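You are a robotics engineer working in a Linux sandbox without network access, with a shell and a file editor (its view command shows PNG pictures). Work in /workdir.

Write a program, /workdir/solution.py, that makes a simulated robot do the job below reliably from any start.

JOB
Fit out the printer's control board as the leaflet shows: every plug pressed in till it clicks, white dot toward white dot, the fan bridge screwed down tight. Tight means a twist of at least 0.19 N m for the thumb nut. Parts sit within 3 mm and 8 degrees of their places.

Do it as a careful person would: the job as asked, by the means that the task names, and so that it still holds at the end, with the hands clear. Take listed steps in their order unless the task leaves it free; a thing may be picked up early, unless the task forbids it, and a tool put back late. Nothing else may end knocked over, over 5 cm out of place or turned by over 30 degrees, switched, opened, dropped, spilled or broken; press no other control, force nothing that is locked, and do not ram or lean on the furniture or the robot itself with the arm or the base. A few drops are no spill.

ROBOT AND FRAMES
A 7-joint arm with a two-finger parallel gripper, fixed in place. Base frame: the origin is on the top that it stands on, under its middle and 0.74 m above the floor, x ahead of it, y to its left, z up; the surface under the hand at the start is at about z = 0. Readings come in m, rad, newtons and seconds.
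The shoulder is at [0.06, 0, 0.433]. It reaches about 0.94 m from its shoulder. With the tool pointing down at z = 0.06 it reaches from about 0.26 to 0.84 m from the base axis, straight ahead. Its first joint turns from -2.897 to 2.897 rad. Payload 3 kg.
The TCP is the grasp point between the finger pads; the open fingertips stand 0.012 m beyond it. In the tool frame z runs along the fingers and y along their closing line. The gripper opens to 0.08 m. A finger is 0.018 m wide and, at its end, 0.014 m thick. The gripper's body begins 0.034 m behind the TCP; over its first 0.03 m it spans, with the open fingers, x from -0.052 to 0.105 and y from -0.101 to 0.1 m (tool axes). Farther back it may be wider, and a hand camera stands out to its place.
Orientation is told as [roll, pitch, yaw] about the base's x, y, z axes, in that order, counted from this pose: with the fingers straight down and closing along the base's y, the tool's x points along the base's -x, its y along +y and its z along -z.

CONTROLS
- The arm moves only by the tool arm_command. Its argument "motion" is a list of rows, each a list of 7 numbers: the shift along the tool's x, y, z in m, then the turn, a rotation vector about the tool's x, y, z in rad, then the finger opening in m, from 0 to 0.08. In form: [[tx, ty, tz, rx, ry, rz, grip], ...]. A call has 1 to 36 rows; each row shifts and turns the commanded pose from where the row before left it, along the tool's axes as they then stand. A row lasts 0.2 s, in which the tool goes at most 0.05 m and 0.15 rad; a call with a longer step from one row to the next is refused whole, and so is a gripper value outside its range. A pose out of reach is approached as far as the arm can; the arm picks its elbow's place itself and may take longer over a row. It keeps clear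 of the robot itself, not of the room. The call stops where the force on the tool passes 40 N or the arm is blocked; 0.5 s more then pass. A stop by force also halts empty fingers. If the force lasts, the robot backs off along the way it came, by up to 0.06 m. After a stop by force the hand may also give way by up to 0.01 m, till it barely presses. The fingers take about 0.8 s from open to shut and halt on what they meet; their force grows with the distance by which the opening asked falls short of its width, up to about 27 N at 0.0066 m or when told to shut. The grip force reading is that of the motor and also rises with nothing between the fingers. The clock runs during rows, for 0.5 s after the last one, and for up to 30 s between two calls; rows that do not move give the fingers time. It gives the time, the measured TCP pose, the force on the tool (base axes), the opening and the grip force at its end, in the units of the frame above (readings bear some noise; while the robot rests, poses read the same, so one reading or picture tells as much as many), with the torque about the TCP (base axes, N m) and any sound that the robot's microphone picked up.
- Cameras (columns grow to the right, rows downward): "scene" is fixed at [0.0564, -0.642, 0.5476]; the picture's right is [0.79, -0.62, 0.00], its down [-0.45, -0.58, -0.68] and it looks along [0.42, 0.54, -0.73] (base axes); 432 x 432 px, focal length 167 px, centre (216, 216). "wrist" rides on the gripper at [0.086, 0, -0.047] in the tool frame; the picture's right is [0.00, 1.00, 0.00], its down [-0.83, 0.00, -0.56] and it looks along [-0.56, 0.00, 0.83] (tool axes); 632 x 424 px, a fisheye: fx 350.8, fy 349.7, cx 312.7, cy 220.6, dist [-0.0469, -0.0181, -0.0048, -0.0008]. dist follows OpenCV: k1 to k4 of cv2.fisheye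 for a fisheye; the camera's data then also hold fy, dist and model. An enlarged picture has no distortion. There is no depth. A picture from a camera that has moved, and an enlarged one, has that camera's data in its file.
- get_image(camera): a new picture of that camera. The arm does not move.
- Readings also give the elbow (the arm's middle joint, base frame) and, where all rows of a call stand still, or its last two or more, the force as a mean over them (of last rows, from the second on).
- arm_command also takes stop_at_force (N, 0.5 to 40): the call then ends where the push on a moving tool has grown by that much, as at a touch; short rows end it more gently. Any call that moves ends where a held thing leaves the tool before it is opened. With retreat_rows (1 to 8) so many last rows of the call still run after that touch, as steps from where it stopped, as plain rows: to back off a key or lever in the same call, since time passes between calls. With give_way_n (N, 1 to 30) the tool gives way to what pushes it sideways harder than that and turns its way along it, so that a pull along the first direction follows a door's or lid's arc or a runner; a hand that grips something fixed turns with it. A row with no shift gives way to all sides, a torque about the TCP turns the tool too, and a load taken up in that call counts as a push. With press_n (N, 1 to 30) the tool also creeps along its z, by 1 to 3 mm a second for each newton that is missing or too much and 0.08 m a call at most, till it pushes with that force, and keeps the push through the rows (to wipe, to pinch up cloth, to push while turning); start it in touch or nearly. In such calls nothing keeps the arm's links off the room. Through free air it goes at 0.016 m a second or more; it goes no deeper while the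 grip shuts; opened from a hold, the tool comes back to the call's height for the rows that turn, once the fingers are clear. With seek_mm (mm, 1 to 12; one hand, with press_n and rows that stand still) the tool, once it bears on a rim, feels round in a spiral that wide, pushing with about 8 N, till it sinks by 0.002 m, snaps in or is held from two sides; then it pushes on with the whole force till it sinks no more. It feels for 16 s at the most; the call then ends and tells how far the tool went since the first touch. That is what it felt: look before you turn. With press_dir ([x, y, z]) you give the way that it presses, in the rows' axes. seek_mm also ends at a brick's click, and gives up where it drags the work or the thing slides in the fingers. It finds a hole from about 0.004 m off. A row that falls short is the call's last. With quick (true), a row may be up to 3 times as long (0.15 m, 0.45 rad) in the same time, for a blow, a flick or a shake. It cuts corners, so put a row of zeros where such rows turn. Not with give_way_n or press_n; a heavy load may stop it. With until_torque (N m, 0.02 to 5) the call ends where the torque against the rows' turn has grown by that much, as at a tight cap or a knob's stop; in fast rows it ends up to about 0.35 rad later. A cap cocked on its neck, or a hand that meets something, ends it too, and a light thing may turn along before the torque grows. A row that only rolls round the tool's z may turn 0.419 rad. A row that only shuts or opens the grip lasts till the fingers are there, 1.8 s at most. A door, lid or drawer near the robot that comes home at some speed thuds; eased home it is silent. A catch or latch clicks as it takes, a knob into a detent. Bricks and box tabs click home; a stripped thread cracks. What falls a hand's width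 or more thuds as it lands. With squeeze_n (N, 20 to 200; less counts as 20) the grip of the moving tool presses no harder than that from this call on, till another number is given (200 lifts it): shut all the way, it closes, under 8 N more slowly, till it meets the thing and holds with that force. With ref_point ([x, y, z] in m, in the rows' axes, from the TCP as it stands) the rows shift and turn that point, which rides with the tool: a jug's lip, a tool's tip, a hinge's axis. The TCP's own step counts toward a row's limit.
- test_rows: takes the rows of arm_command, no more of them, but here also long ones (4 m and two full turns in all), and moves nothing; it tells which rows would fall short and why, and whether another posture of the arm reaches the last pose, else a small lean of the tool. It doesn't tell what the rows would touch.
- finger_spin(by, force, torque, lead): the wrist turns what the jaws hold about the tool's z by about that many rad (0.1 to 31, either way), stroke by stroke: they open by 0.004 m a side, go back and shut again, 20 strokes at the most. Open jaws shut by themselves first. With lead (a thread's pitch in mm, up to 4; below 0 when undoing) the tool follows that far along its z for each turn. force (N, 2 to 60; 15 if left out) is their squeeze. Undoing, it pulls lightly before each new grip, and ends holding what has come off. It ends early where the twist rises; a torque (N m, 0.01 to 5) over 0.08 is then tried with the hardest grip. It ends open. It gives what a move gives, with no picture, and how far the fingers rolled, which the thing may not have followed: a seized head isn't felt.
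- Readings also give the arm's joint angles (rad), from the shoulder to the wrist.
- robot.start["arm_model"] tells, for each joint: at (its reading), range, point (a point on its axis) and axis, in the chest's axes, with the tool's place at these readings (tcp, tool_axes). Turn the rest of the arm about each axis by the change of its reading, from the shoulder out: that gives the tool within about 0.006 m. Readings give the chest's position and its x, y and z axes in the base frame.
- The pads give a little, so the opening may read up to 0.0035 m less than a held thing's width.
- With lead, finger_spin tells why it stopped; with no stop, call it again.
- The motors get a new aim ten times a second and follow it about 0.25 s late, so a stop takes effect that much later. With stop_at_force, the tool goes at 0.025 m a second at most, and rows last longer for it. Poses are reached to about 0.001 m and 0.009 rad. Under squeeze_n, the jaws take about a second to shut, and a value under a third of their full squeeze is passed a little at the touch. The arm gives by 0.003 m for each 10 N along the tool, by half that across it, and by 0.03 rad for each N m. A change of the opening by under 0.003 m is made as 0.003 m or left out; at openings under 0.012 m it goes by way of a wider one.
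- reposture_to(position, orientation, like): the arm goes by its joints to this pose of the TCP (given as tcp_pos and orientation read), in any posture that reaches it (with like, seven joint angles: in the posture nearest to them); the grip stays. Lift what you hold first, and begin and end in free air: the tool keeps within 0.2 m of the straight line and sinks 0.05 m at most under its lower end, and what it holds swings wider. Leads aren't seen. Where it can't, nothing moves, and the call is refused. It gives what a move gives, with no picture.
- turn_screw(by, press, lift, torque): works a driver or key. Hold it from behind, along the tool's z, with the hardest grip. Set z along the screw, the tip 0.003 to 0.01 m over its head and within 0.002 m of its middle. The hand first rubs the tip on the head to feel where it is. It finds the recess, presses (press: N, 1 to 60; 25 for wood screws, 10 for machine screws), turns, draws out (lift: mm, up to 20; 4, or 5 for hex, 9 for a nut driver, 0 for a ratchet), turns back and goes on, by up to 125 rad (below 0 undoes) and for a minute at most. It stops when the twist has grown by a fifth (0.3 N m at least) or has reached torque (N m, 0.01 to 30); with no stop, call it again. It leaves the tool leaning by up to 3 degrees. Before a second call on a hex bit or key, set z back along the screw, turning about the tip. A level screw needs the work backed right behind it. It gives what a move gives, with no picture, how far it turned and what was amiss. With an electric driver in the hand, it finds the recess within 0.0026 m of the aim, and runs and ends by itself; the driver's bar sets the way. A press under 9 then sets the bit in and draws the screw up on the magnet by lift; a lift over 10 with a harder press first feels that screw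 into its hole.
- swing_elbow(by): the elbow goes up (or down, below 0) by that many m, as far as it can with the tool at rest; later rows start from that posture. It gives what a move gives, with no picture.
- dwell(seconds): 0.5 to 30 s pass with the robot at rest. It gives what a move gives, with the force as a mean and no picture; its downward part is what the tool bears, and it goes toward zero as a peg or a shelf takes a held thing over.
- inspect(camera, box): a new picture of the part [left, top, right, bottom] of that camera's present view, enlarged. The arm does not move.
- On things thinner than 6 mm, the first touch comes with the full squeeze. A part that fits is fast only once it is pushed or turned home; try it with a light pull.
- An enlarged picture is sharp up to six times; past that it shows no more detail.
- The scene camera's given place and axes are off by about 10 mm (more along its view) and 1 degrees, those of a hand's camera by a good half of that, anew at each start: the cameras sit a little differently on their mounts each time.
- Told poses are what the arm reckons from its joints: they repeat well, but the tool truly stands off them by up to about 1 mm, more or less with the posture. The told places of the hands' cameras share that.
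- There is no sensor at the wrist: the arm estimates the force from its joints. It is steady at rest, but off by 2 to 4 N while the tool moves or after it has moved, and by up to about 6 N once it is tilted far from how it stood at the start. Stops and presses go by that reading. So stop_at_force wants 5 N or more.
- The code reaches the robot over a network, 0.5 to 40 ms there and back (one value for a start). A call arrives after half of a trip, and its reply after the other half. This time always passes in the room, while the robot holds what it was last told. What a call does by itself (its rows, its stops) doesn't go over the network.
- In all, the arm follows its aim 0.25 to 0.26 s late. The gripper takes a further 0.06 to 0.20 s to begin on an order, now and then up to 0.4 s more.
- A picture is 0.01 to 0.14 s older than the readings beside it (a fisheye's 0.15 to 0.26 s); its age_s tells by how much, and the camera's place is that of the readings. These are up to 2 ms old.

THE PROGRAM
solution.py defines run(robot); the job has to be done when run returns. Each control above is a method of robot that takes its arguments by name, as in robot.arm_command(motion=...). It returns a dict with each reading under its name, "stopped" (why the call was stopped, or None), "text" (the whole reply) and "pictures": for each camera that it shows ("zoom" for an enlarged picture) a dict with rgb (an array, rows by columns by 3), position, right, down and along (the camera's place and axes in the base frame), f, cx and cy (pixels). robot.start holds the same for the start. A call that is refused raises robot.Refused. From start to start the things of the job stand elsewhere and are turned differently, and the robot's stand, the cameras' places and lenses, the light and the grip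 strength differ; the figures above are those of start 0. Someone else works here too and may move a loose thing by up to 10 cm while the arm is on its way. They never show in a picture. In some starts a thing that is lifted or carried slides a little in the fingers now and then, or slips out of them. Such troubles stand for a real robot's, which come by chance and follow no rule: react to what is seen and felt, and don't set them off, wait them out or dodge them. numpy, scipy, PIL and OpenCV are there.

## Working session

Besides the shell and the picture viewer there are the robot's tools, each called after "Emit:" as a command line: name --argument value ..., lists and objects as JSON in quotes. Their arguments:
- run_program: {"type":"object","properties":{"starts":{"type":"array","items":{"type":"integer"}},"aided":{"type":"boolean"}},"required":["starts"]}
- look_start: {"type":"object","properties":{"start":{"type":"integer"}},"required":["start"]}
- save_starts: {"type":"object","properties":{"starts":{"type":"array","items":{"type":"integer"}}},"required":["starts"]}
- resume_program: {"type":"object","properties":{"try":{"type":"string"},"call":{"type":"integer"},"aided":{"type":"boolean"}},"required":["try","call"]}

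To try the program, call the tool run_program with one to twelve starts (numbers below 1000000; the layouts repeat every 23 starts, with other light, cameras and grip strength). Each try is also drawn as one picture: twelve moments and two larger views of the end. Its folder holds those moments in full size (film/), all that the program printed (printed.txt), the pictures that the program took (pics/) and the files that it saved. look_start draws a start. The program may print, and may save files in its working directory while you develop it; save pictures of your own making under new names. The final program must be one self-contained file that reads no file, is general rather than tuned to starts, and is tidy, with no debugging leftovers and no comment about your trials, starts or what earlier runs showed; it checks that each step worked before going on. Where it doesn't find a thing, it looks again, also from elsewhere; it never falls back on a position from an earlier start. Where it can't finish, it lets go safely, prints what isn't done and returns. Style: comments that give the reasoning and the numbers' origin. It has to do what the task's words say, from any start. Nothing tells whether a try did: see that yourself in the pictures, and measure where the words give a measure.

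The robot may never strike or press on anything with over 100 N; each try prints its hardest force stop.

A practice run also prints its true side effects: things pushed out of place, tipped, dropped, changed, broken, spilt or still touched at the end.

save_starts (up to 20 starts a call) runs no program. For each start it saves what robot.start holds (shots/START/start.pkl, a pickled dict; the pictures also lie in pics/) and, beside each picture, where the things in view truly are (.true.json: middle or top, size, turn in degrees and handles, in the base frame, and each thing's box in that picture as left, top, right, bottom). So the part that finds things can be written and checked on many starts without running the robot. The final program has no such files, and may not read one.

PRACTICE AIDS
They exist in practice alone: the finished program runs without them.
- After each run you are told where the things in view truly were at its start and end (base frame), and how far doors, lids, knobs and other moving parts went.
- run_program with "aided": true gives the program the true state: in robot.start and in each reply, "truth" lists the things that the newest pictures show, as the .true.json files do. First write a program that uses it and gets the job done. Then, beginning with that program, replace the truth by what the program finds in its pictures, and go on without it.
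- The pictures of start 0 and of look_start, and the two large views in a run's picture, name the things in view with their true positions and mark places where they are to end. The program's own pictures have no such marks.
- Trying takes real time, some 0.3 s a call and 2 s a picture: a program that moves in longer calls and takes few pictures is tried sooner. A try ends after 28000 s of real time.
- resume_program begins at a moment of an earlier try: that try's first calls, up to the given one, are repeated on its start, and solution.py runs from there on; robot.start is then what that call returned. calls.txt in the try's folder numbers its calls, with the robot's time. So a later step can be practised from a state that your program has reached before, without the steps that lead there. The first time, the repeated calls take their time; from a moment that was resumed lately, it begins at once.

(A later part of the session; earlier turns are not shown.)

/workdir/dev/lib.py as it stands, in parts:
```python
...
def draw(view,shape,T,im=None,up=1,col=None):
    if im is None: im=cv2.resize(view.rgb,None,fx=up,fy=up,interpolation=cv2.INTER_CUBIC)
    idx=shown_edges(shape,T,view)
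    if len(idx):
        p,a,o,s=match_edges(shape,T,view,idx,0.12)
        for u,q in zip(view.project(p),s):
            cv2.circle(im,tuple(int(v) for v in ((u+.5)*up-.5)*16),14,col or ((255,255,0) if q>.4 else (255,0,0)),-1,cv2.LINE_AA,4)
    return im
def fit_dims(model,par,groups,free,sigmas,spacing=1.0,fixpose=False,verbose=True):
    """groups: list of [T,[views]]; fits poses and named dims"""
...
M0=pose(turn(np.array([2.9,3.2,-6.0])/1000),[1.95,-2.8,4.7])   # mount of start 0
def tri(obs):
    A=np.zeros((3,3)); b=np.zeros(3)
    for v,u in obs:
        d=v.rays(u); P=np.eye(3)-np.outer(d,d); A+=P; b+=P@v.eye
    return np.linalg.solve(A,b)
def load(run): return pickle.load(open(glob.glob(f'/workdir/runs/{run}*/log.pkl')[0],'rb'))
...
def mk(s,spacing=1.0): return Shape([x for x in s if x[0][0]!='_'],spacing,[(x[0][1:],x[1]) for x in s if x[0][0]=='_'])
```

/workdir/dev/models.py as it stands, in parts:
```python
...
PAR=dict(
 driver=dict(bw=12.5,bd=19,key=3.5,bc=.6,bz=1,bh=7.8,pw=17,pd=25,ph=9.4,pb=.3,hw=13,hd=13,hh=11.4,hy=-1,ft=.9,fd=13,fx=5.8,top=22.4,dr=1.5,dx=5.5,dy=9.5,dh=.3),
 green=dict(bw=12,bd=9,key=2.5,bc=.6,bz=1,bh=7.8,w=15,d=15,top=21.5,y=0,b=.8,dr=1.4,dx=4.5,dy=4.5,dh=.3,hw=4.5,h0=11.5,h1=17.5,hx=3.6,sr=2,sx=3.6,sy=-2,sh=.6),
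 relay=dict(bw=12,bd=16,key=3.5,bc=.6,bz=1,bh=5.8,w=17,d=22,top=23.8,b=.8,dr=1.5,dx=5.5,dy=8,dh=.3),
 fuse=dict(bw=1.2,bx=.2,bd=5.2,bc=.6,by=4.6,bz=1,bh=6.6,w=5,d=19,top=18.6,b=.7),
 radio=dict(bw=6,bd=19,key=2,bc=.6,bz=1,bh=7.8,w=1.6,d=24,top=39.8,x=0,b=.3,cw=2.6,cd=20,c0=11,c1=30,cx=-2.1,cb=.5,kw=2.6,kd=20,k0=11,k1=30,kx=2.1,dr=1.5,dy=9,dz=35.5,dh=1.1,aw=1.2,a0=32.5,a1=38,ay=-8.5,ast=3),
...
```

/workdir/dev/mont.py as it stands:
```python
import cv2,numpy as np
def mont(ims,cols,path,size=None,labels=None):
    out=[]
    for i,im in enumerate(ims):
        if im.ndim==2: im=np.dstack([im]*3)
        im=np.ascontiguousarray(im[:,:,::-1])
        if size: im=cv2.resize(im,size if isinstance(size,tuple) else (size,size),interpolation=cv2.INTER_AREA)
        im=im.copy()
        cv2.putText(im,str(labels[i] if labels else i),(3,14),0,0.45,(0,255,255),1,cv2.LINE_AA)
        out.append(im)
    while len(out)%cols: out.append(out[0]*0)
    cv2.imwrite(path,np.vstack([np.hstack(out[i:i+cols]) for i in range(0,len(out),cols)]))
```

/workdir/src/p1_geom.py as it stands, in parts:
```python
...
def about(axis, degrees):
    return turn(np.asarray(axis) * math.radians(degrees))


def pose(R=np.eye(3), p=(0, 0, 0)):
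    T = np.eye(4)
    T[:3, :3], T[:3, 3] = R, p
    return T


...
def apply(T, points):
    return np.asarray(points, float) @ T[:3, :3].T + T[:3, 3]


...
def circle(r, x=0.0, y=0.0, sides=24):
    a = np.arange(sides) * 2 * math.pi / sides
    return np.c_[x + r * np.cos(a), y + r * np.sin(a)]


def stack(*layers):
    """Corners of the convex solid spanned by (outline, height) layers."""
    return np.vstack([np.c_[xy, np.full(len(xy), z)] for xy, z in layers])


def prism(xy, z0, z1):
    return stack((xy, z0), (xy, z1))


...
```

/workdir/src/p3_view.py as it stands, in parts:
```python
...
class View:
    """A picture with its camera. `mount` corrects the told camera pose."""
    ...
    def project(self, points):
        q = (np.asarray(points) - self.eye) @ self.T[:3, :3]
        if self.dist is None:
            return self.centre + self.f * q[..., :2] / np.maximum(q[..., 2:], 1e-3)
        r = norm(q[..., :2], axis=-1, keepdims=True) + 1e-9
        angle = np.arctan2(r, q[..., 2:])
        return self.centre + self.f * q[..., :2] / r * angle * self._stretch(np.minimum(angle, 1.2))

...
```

View /workdir/pics/a.jpg

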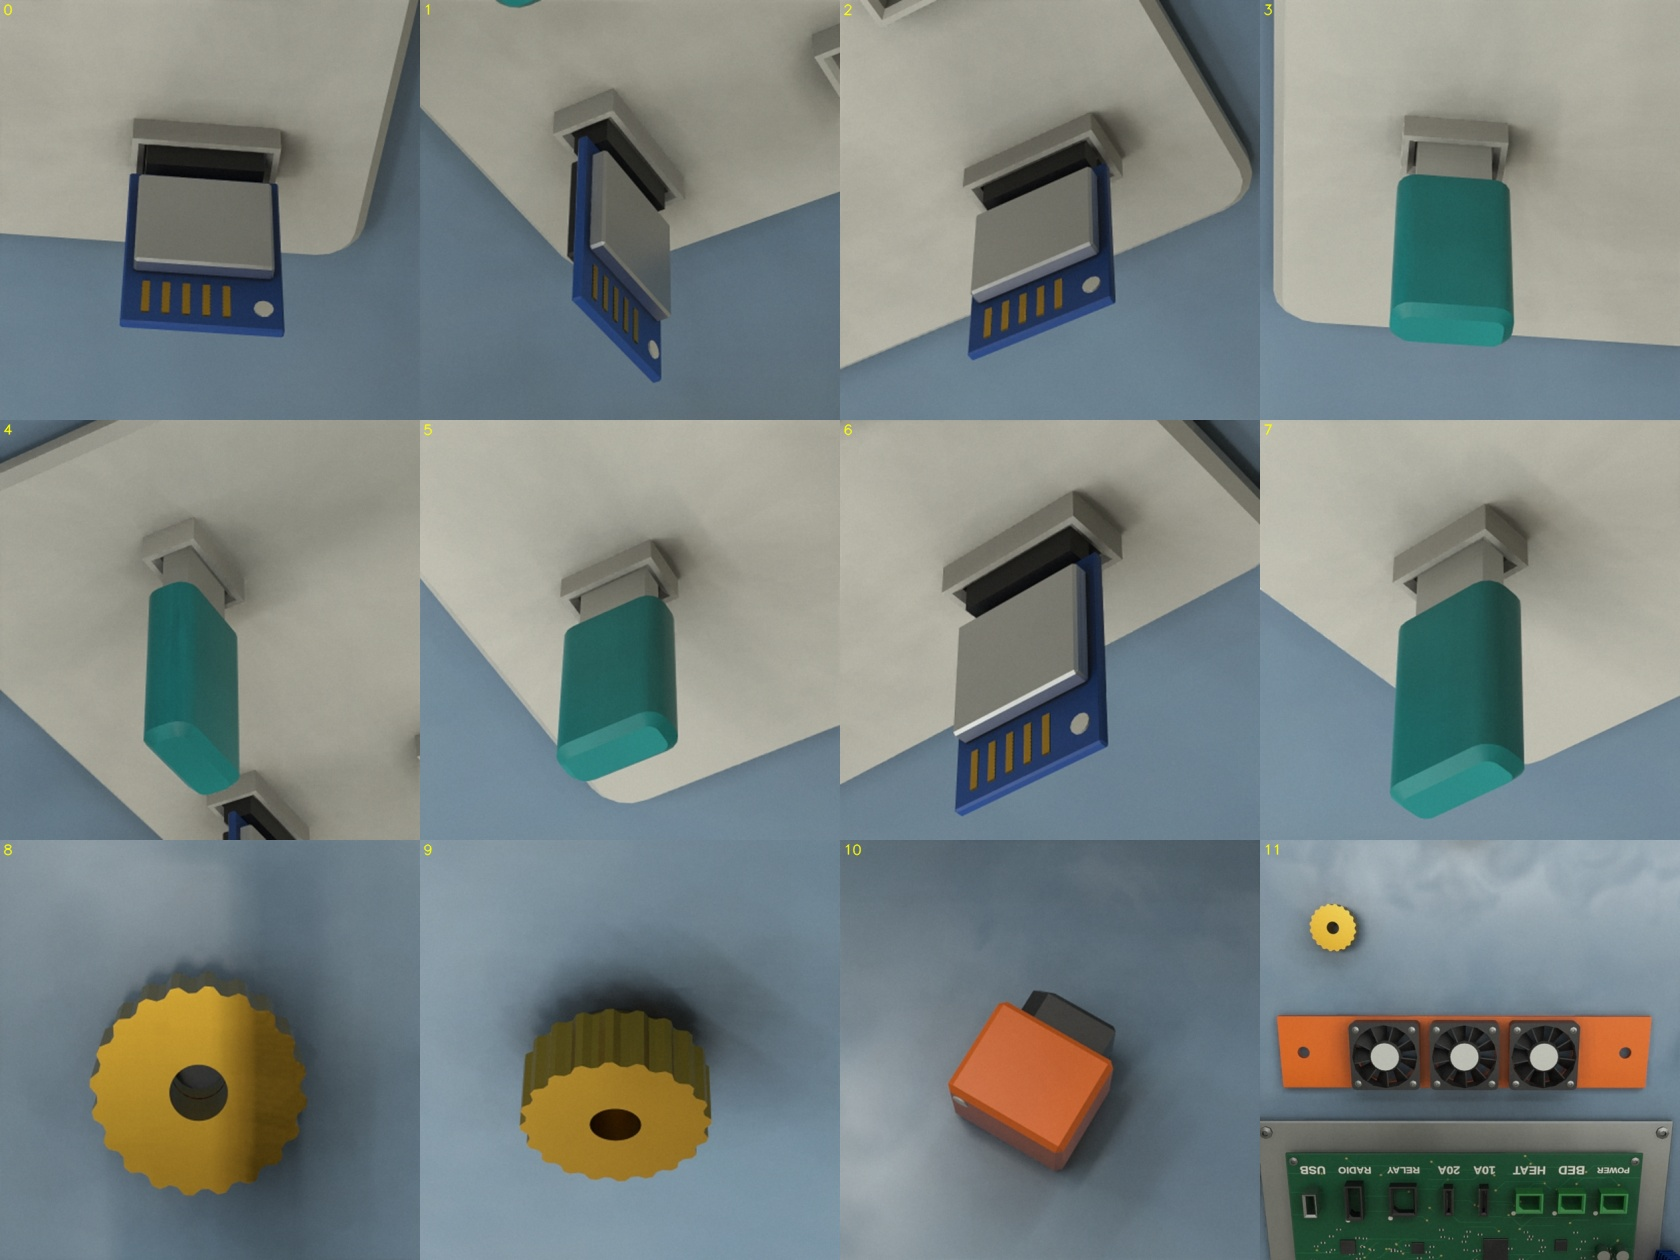

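```bash
cd /workdir/dev; cat > t_parts2.py <<'E'
from models import *
from types import SimpleNamespace as NS
P=[l for l in load('005') if 'board' not in l['name']]; L8=load('008')
def m_nut(p):
    return [('yellow',prism(circle(p.r,sides=20),p.z0,p.h)),('any',prism(circle(p.hr),-.03,p.h+.03))]
PAR['nut']=dict(r=12.3,z0=4,h=14,hr=3.3)
PAR['radio'].update(c0=11,c1=29.5,cd=21,bh=9.5,a0=32,a1=38,dz=36)
PAR['stick'].update(bh=12)
PAR['bridge'].update(fx=46)
items=[('radio',m_radio,L8[12:15]+[P[21]],pose(about(Z,-50),[694,-477,6]),'top'),('stick',m_stick,L8[15:18]+[P[19]],pose(about(Z,-50),[625,-502,6]),'top'),
 ('bridge',m_bridge,L8[8:10],pose(about(Z,-45),[331,-376,0]),'hx'),]
V=[View(l['c'],M0) for l in P[14:16]]; c=tri([(V[0],(298,379)),(V[1],(294,428))]); print(c)
items.append(('nut',m_nut,P[14:16],pose(np.eye(3),c-14*Z),'h'))
ims=[]
for k,m,ls,T,fx in items:
    V=[View(l['c'],M0) for l in ls]; sp=.7 if k!='bridge' else 2
    sh=mk(m(NS(**PAR[k])),sp)
    g=[[fit(sh,T,[v],[1,1,.8,.6,.5,.4],(T,np.diag([1,1,1,1e6,1e6,1e4])))[0],[v]] for v in V]
    T,s=fit(sh,T,V,[1,1,.8,.6,.5,.4],(T,np.diag([1,1,1,1e6,1e6,1e4]))); g=[[T,V]]
    print(k); par,sh=fit_dims(m,PAR[k],g,[x for x in PAR[k] if x!=fx],[.8,.8,.6,.6,.5,.4,.3,.3,.2,.2],sp)
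    print(g[0][0]); g=[[g[0][0],[v]] for v in V]
    par,sh=fit_dims(m,par,g,[x for x in PAR[k] if x not in(fx,'d')],[.3,.3,.2,.2,.15,.15,.1,.1,.1],sp)
    ims+=[draw(v[0],sh,T) for T,v in g]
mont(ims,4,'../pics/a.jpg',450)
E
python t_parts2.py
```

```text
[ 118.17 -389.65   13.32]
radio
score [0.64 0.64 0.68 0.48] rms 0.121
bw=4.98, bd=19.31, key=1.99, bc=1.25, bz=1.54, bh=9.14, w=1.57, d=23.92, top=39.80, x=-0.09, b=0.00, cw=2.42, cd=21.19, c0=10.60, c1=28.86, cx=-1.92, cb=-0.00, kw=2.52, kd=20.12, k0=10.38, k1=29.45, kx=1.93, dr=1.53, dy=8.81, dz=35.72, dh=0.75, aw=1.12, a0=29.85, a1=39.88, ay=-8.57, ast=3.02
[[   0.65    0.76   -0.    694.7 ]
 [  -0.76    0.65   -0.   -477.19]
 [   0.      0.      1.      5.55]
 [   0.      0.      0.      1.  ]]
score [0.63 0.65 0.71 0.72] rms 0.046
bw=5.27, bd=19.54, key=1.37, bc=1.99, bz=1.97, bh=9.83, w=1.71, d=23.92, top=39.80, x=0.31, b=0.01, cw=2.27, cd=21.17, c0=10.14, c1=28.81, cx=-1.62, cb=-0.06, kw=2.62, kd=20.21, k0=10.39, k1=29.40, kx=2.14, dr=1.55, dy=9.08, dz=35.97, dh=1.04, aw=1.21, a0=29.61, a1=39.87, ay=-8.60, ast=3.03
stick
score [0.67 0.22 0.47 0.71] rms 0.152
bw=3.60, bd=12.28, bh=13.41, w=8.52, d=18.01, r=3.33, t0=40.50, w2=5.23, d2=14.91, r2=1.47, top=42.00
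[[   0.64    0.77   -0.    624.62]
 [  -0.77    0.64    0.01 -502.67]
 [   0.01   -0.01    1.      6.16]
 [   0.      0.      0.      1.  ]]
score [0.78 0.37 0.81 0.78] rms 0.033
bw=4.45, bd=12.27, bh=12.72, w=8.30, d=18.01, r=2.94, t0=40.41, w2=5.37, d2=15.00, r2=1.56, top=42.00
bridge
score [0.31 0.9 ] rms 0.205
w=218.76, d=43.70, t=3.72, hr=3.43, hx=96.00, fw=39.75, fr=2.89, fx=45.81, top=13.58, ur=8.22
[[   0.71    0.71    0.    330.49]
 [  -0.71    0.71    0.   -377.42]
 [  -0.     -0.      1.      1.24]
 [   0.      0.      0.      1.  ]]
score [0.44 0.9 ] rms 0.196
w=219.98, d=43.70, t=1.91, hr=3.47, hx=96.00, fw=39.91, fr=3.05, fx=46.10, top=11.47, ur=8.25
nut
score [0.38 0.55] rms 0.143
r=12.43, z0=5.04, h=14.00, hr=3.37
[[   1.     -0.05    0.02  117.92]
 [   0.05    1.     -0.02 -389.36]
 [  -0.02    0.02    1.     -0.61]
 [   0.      0.      0.      1.  ]]
score [0.46 0.51] rms 0.036
r=12.49, z0=4.98, h=14.00, hr=3.35
```

View /workdir/pics/a.jpg

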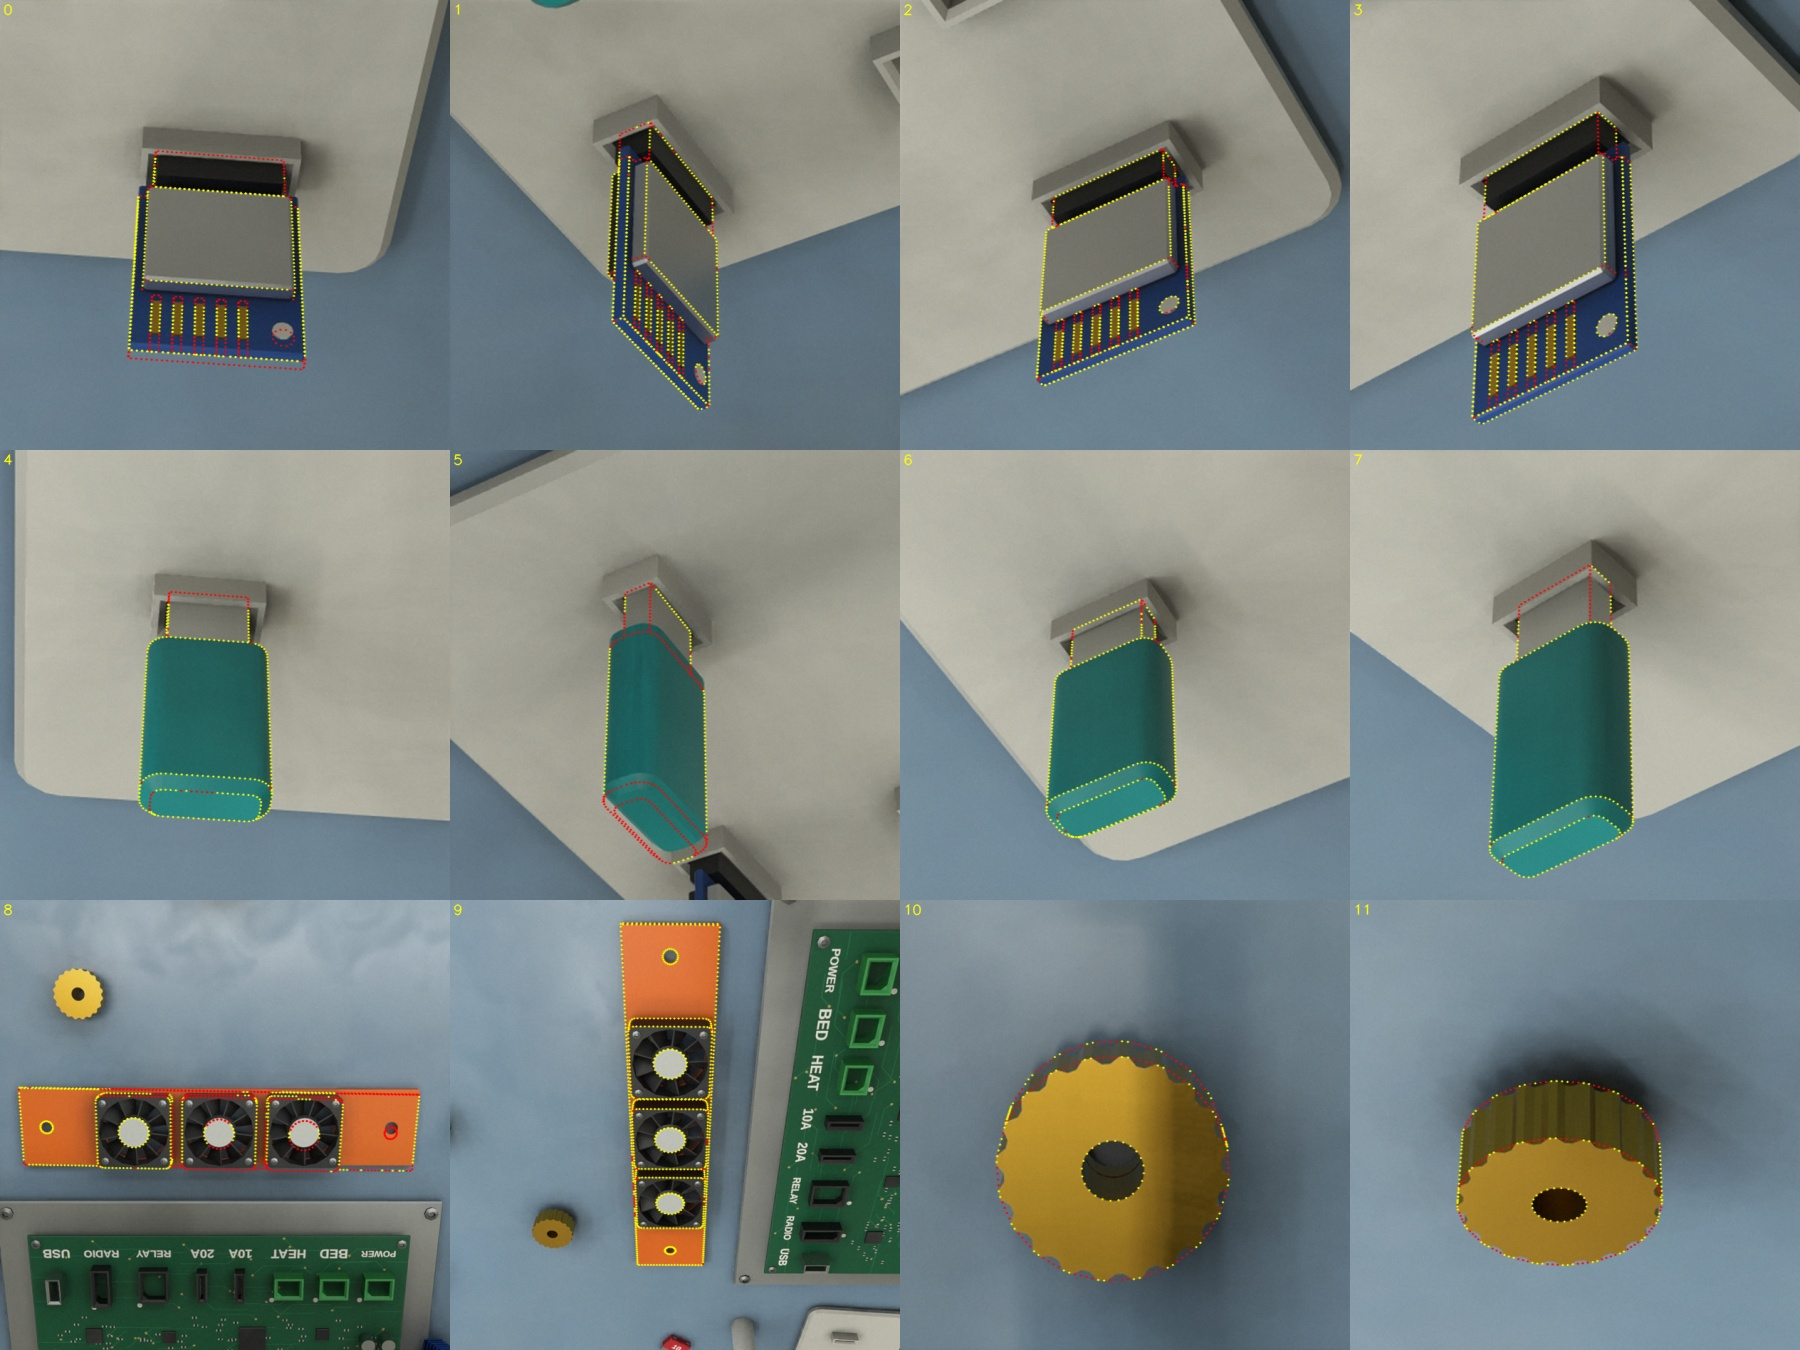

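```bash
cd /workdir/dev; cat > /tmp/v.py <<'E'
import sys; sys.path.insert(0,'/workdir/dev')
from lib import *
import collections
C=collections.defaultdict(list)
for s in range(23):
    th={}
    for f in glob.glob(f'/workdir/shots/{s}/pics/*.true.json'):
        for t in json.load(open(f))['things']: th[(t['name'],tuple(t['centre']))]=t
    th=list(th.values())
    for t in th: C[(t['name'].replace('blue ','').replace('gold ','').replace('red ','').replace('yellow ',''),t['tilt'],round(t['centre'][2]*1000),round(t['foot_top_z'][1]*1000))].append(s)
    p=np.array([t['centre'][:2] for t in th if 'holder' not in t['name']])*1000; d=norm(p[:,None]-p,axis=2)+np.eye(len(p))*999
    print(s,len(th),np.sort(d.min(1))[:6:2].round(),end=' | ')
print()
for k in sorted(C): print(k,len(C[k]),C[k] if len(C[k])<9 else '')
ims=[cv2.imread(f'/workdir/shots/{s}/pics/000_wrist.png')[:,:,::-1] for s in range(1,21)]
mont(ims,4,'../pics/a.jpg',(474,318),list(range(1,21)))
E
python /tmp/v.py
```

```text
0 16 [48. 56. 73.] | 1 16 [60. 65. 65.] | 2 16 [44. 52. 54.] | 3 16 [40. 58. 60.] | 4 16 [50. 52. 67.] | 5 16 [66. 73. 74.] | 6 16 [74. 74. 75.] | 7 16 [34. 43. 54.] | 8 16 [56. 60. 64.] | 9 16 [50. 53. 55.] | 10 16 [72. 74. 84.] | 11 16 [50. 52. 67.] | 12 16 [57. 59. 74.] | 13 16 [46. 47. 50.] | 14 16 [49. 50. 74.] | 15 16 [58. 59. 68.] | 16 16 [47. 54. 55.] | 17 16 [39. 40. 49.] | 18 16 [46. 56. 64.] | 19 16 [53. 56. 60.] | 20 16 [45. 49. 59.] | 21 16 [44. 61. 66.] | 22 16 [44. 48. 52.] | 
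('fan bridge', 0, 7, 14) 23 
('fuse', 75, 5, 11) 1 [22]
('fuse', 90, 3, 5) 31 
('fuse', 90, 7, 9) 6 [6, 10, 13, 14, 15, 21]
('fuse', 90, 9, 11) 6 [1, 3, 10, 13, 16, 18]
('fuse', 106, 5, 10) 1 [2]
('green terminal plug', 70, 9, 21) 1 [7]
('green terminal plug', 90, 8, 15) 53 
('green terminal plug', 90, 10, 20) 1 [19]
('green terminal plug', 90, 12, 19) 5 [3, 9, 11, 12, 19]
('green terminal plug', 90, 14, 21) 9 
('motor driver', 0, 18, 29) 1 [19]
('motor driver', 44, 12, 27) 1 [19]
('motor driver', 66, 10, 23) 1 [16]
('motor driver', 68, 11, 26) 1 [10]
('motor driver', 71, 9, 21) 1 [7]
('motor driver', 72, 13, 28) 1 [11]
('motor driver', 77, 9, 20) 1 [5]
('motor driver', 88, 11, 22) 1 [13]
('motor driver', 88, 12, 25) 2 [13, 16]
('motor driver', 96, 8, 18) 83 
('motor driver', 96, 12, 22) 4 [1, 3, 3, 22]
('motor driver', 96, 14, 24) 5 [0, 7, 14, 16, 18]
('motor driver', 99, 15, 25) 2 [7, 12]
('motor driver', 100, 9, 20) 1 [0]
('motor driver', 100, 11, 25) 1 [0]
('motor driver', 101, 11, 25) 1 [18]
('motor driver', 104, 11, 25) 1 [15]
('motor driver', 105, 13, 29) 1 [15]
('motor driver', 114, 11, 23) 2 [6, 9]
('orange relay', 83, 12, 24) 1 [18]
('orange relay', 90, 9, 17) 18 
('orange relay', 90, 11, 21) 1 [11]
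('orange relay', 90, 11, 22) 1 [22]
('orange relay', 90, 12, 24) 1 [7]
('orange relay', 90, 15, 23) 1 [9]
('teal firmware stick', 0, 27, 48) 23 
('thumb nut', 0, 7, 14) 5 [10, 12, 19, 20, 20]
('white spacer', 0, 17, 34) 46 
('wireless module', 0, 26, 46) 23 
```

View /workdir/pics/a.jpg

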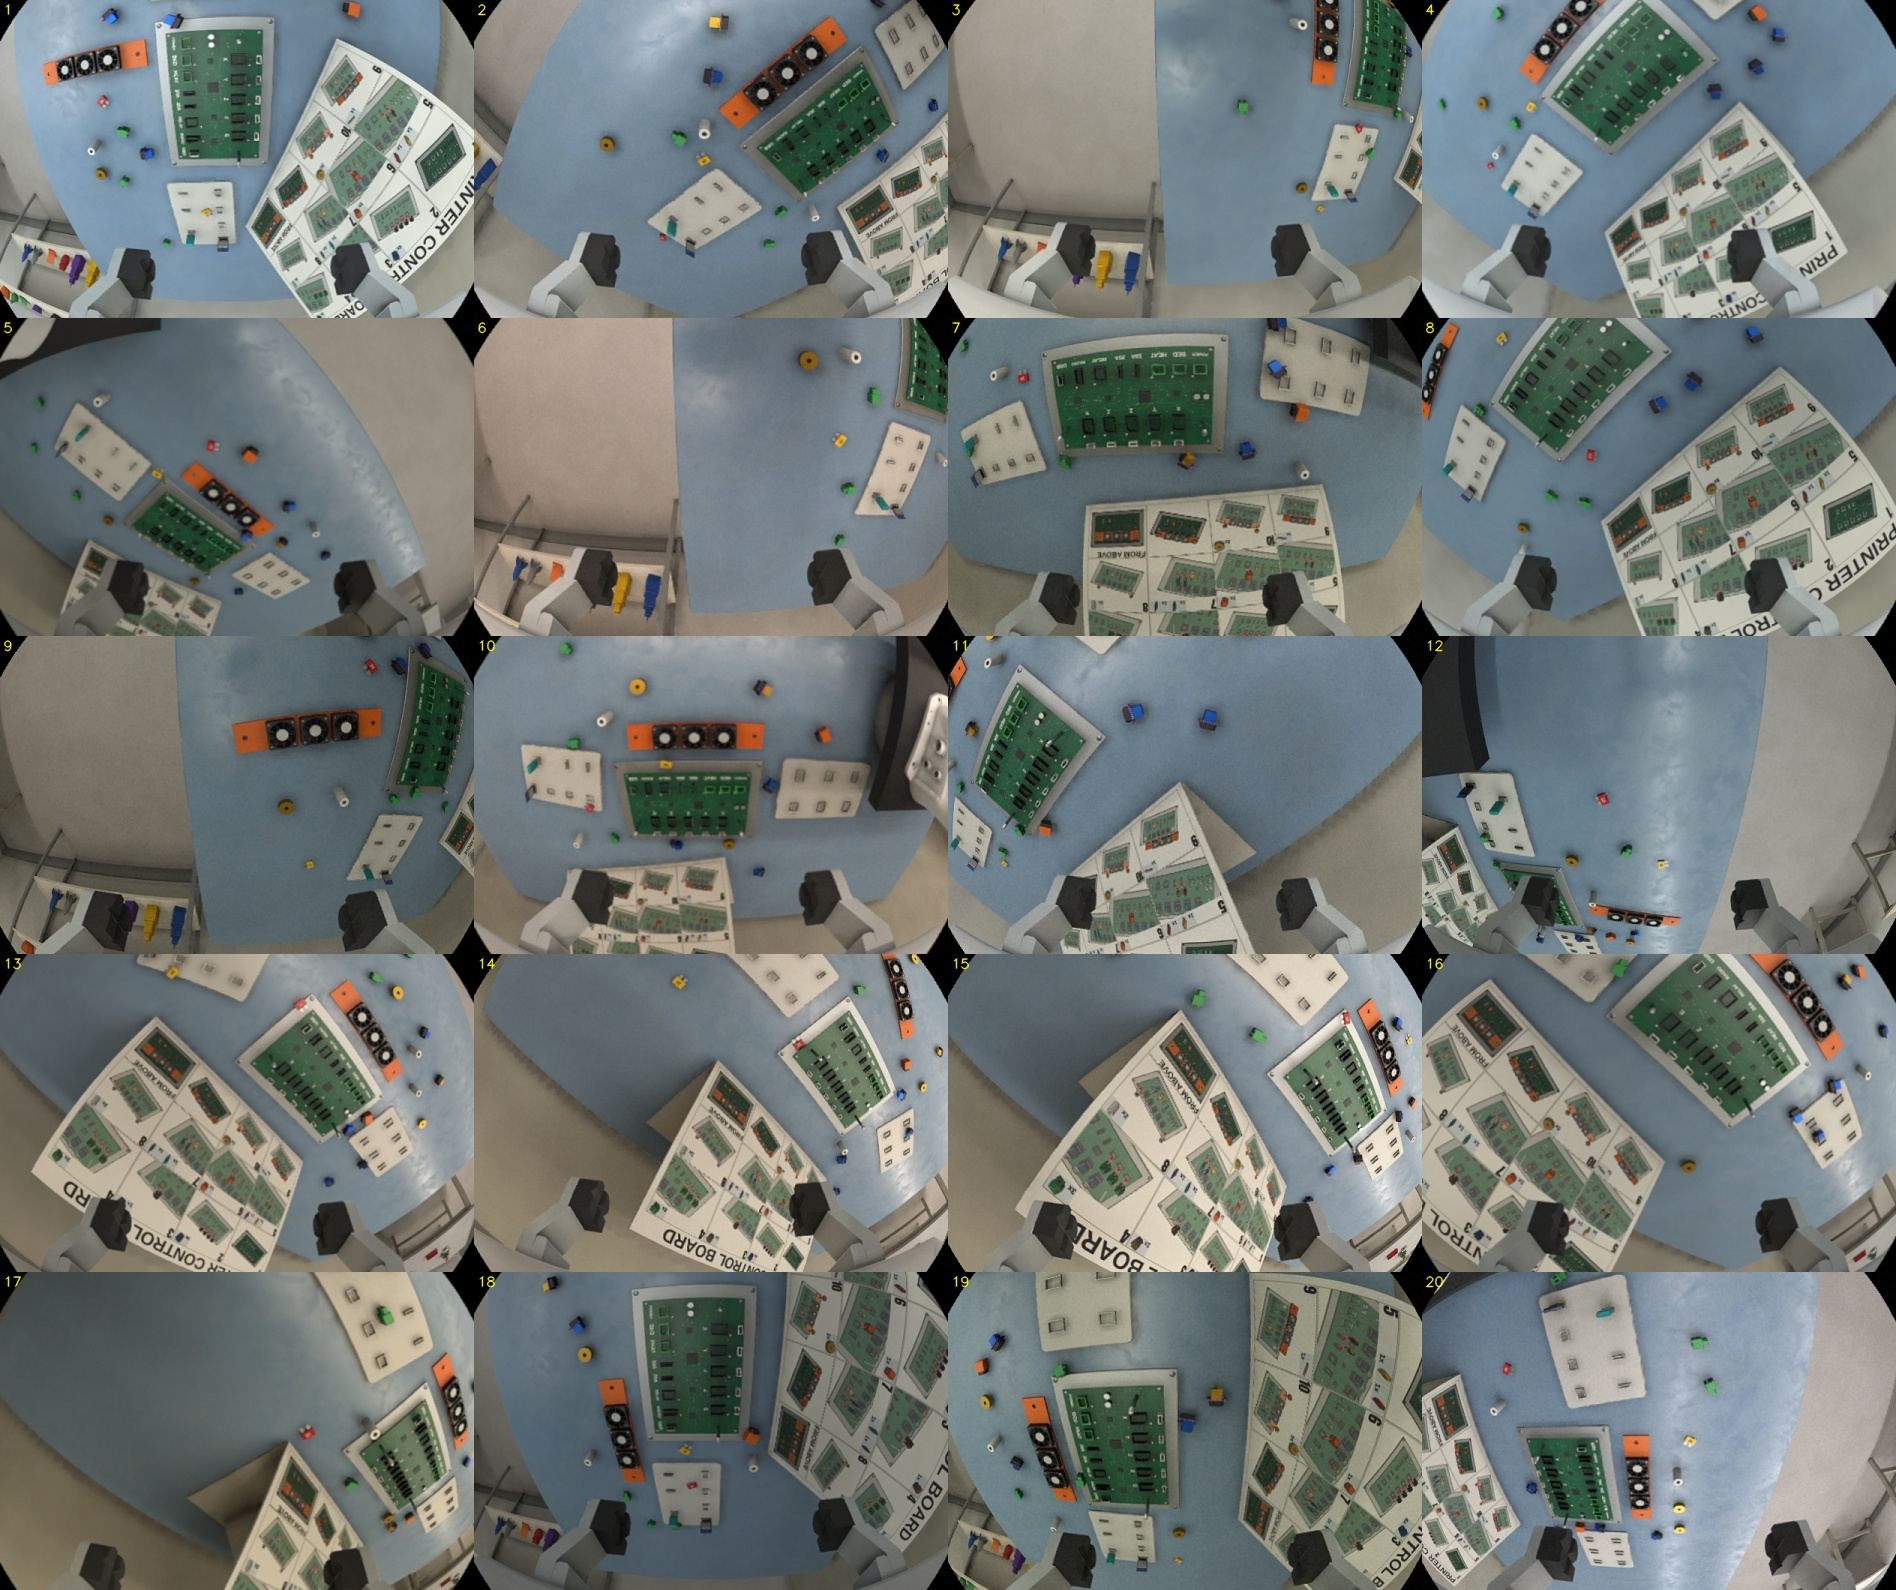

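```bash
cd /workdir/dev; cat > /tmp/v.py <<'E'
import sys; sys.path.insert(0,'/workdir/dev')
from lib import *
L8=load('008')
ims=[]
for i,c,yaw in ((4,(205,-125),-45),(10,(605,-445),-50),(11,(605,-445),-50)):
    v=View(L8[i]['c'],M0); T=pose(about(Z,yaw),[*c,0])
    gx,gy=np.meshgrid(np.arange(-110,110,.25),np.arange(80,-80,-.25))
    P=apply(T,np.stack([gx,gy,gx*0+10],-1))
    im=cv2.remap(v.rgb,v.project(P).astype(np.float32),None,cv2.INTER_LINEAR)
    im[::80,::4]=255; im[::4,40::80]=255
    ims.append(im)
mont(ims,2,'../pics/a.jpg')
E
python /tmp/v.py
```

```text
(no output)
```

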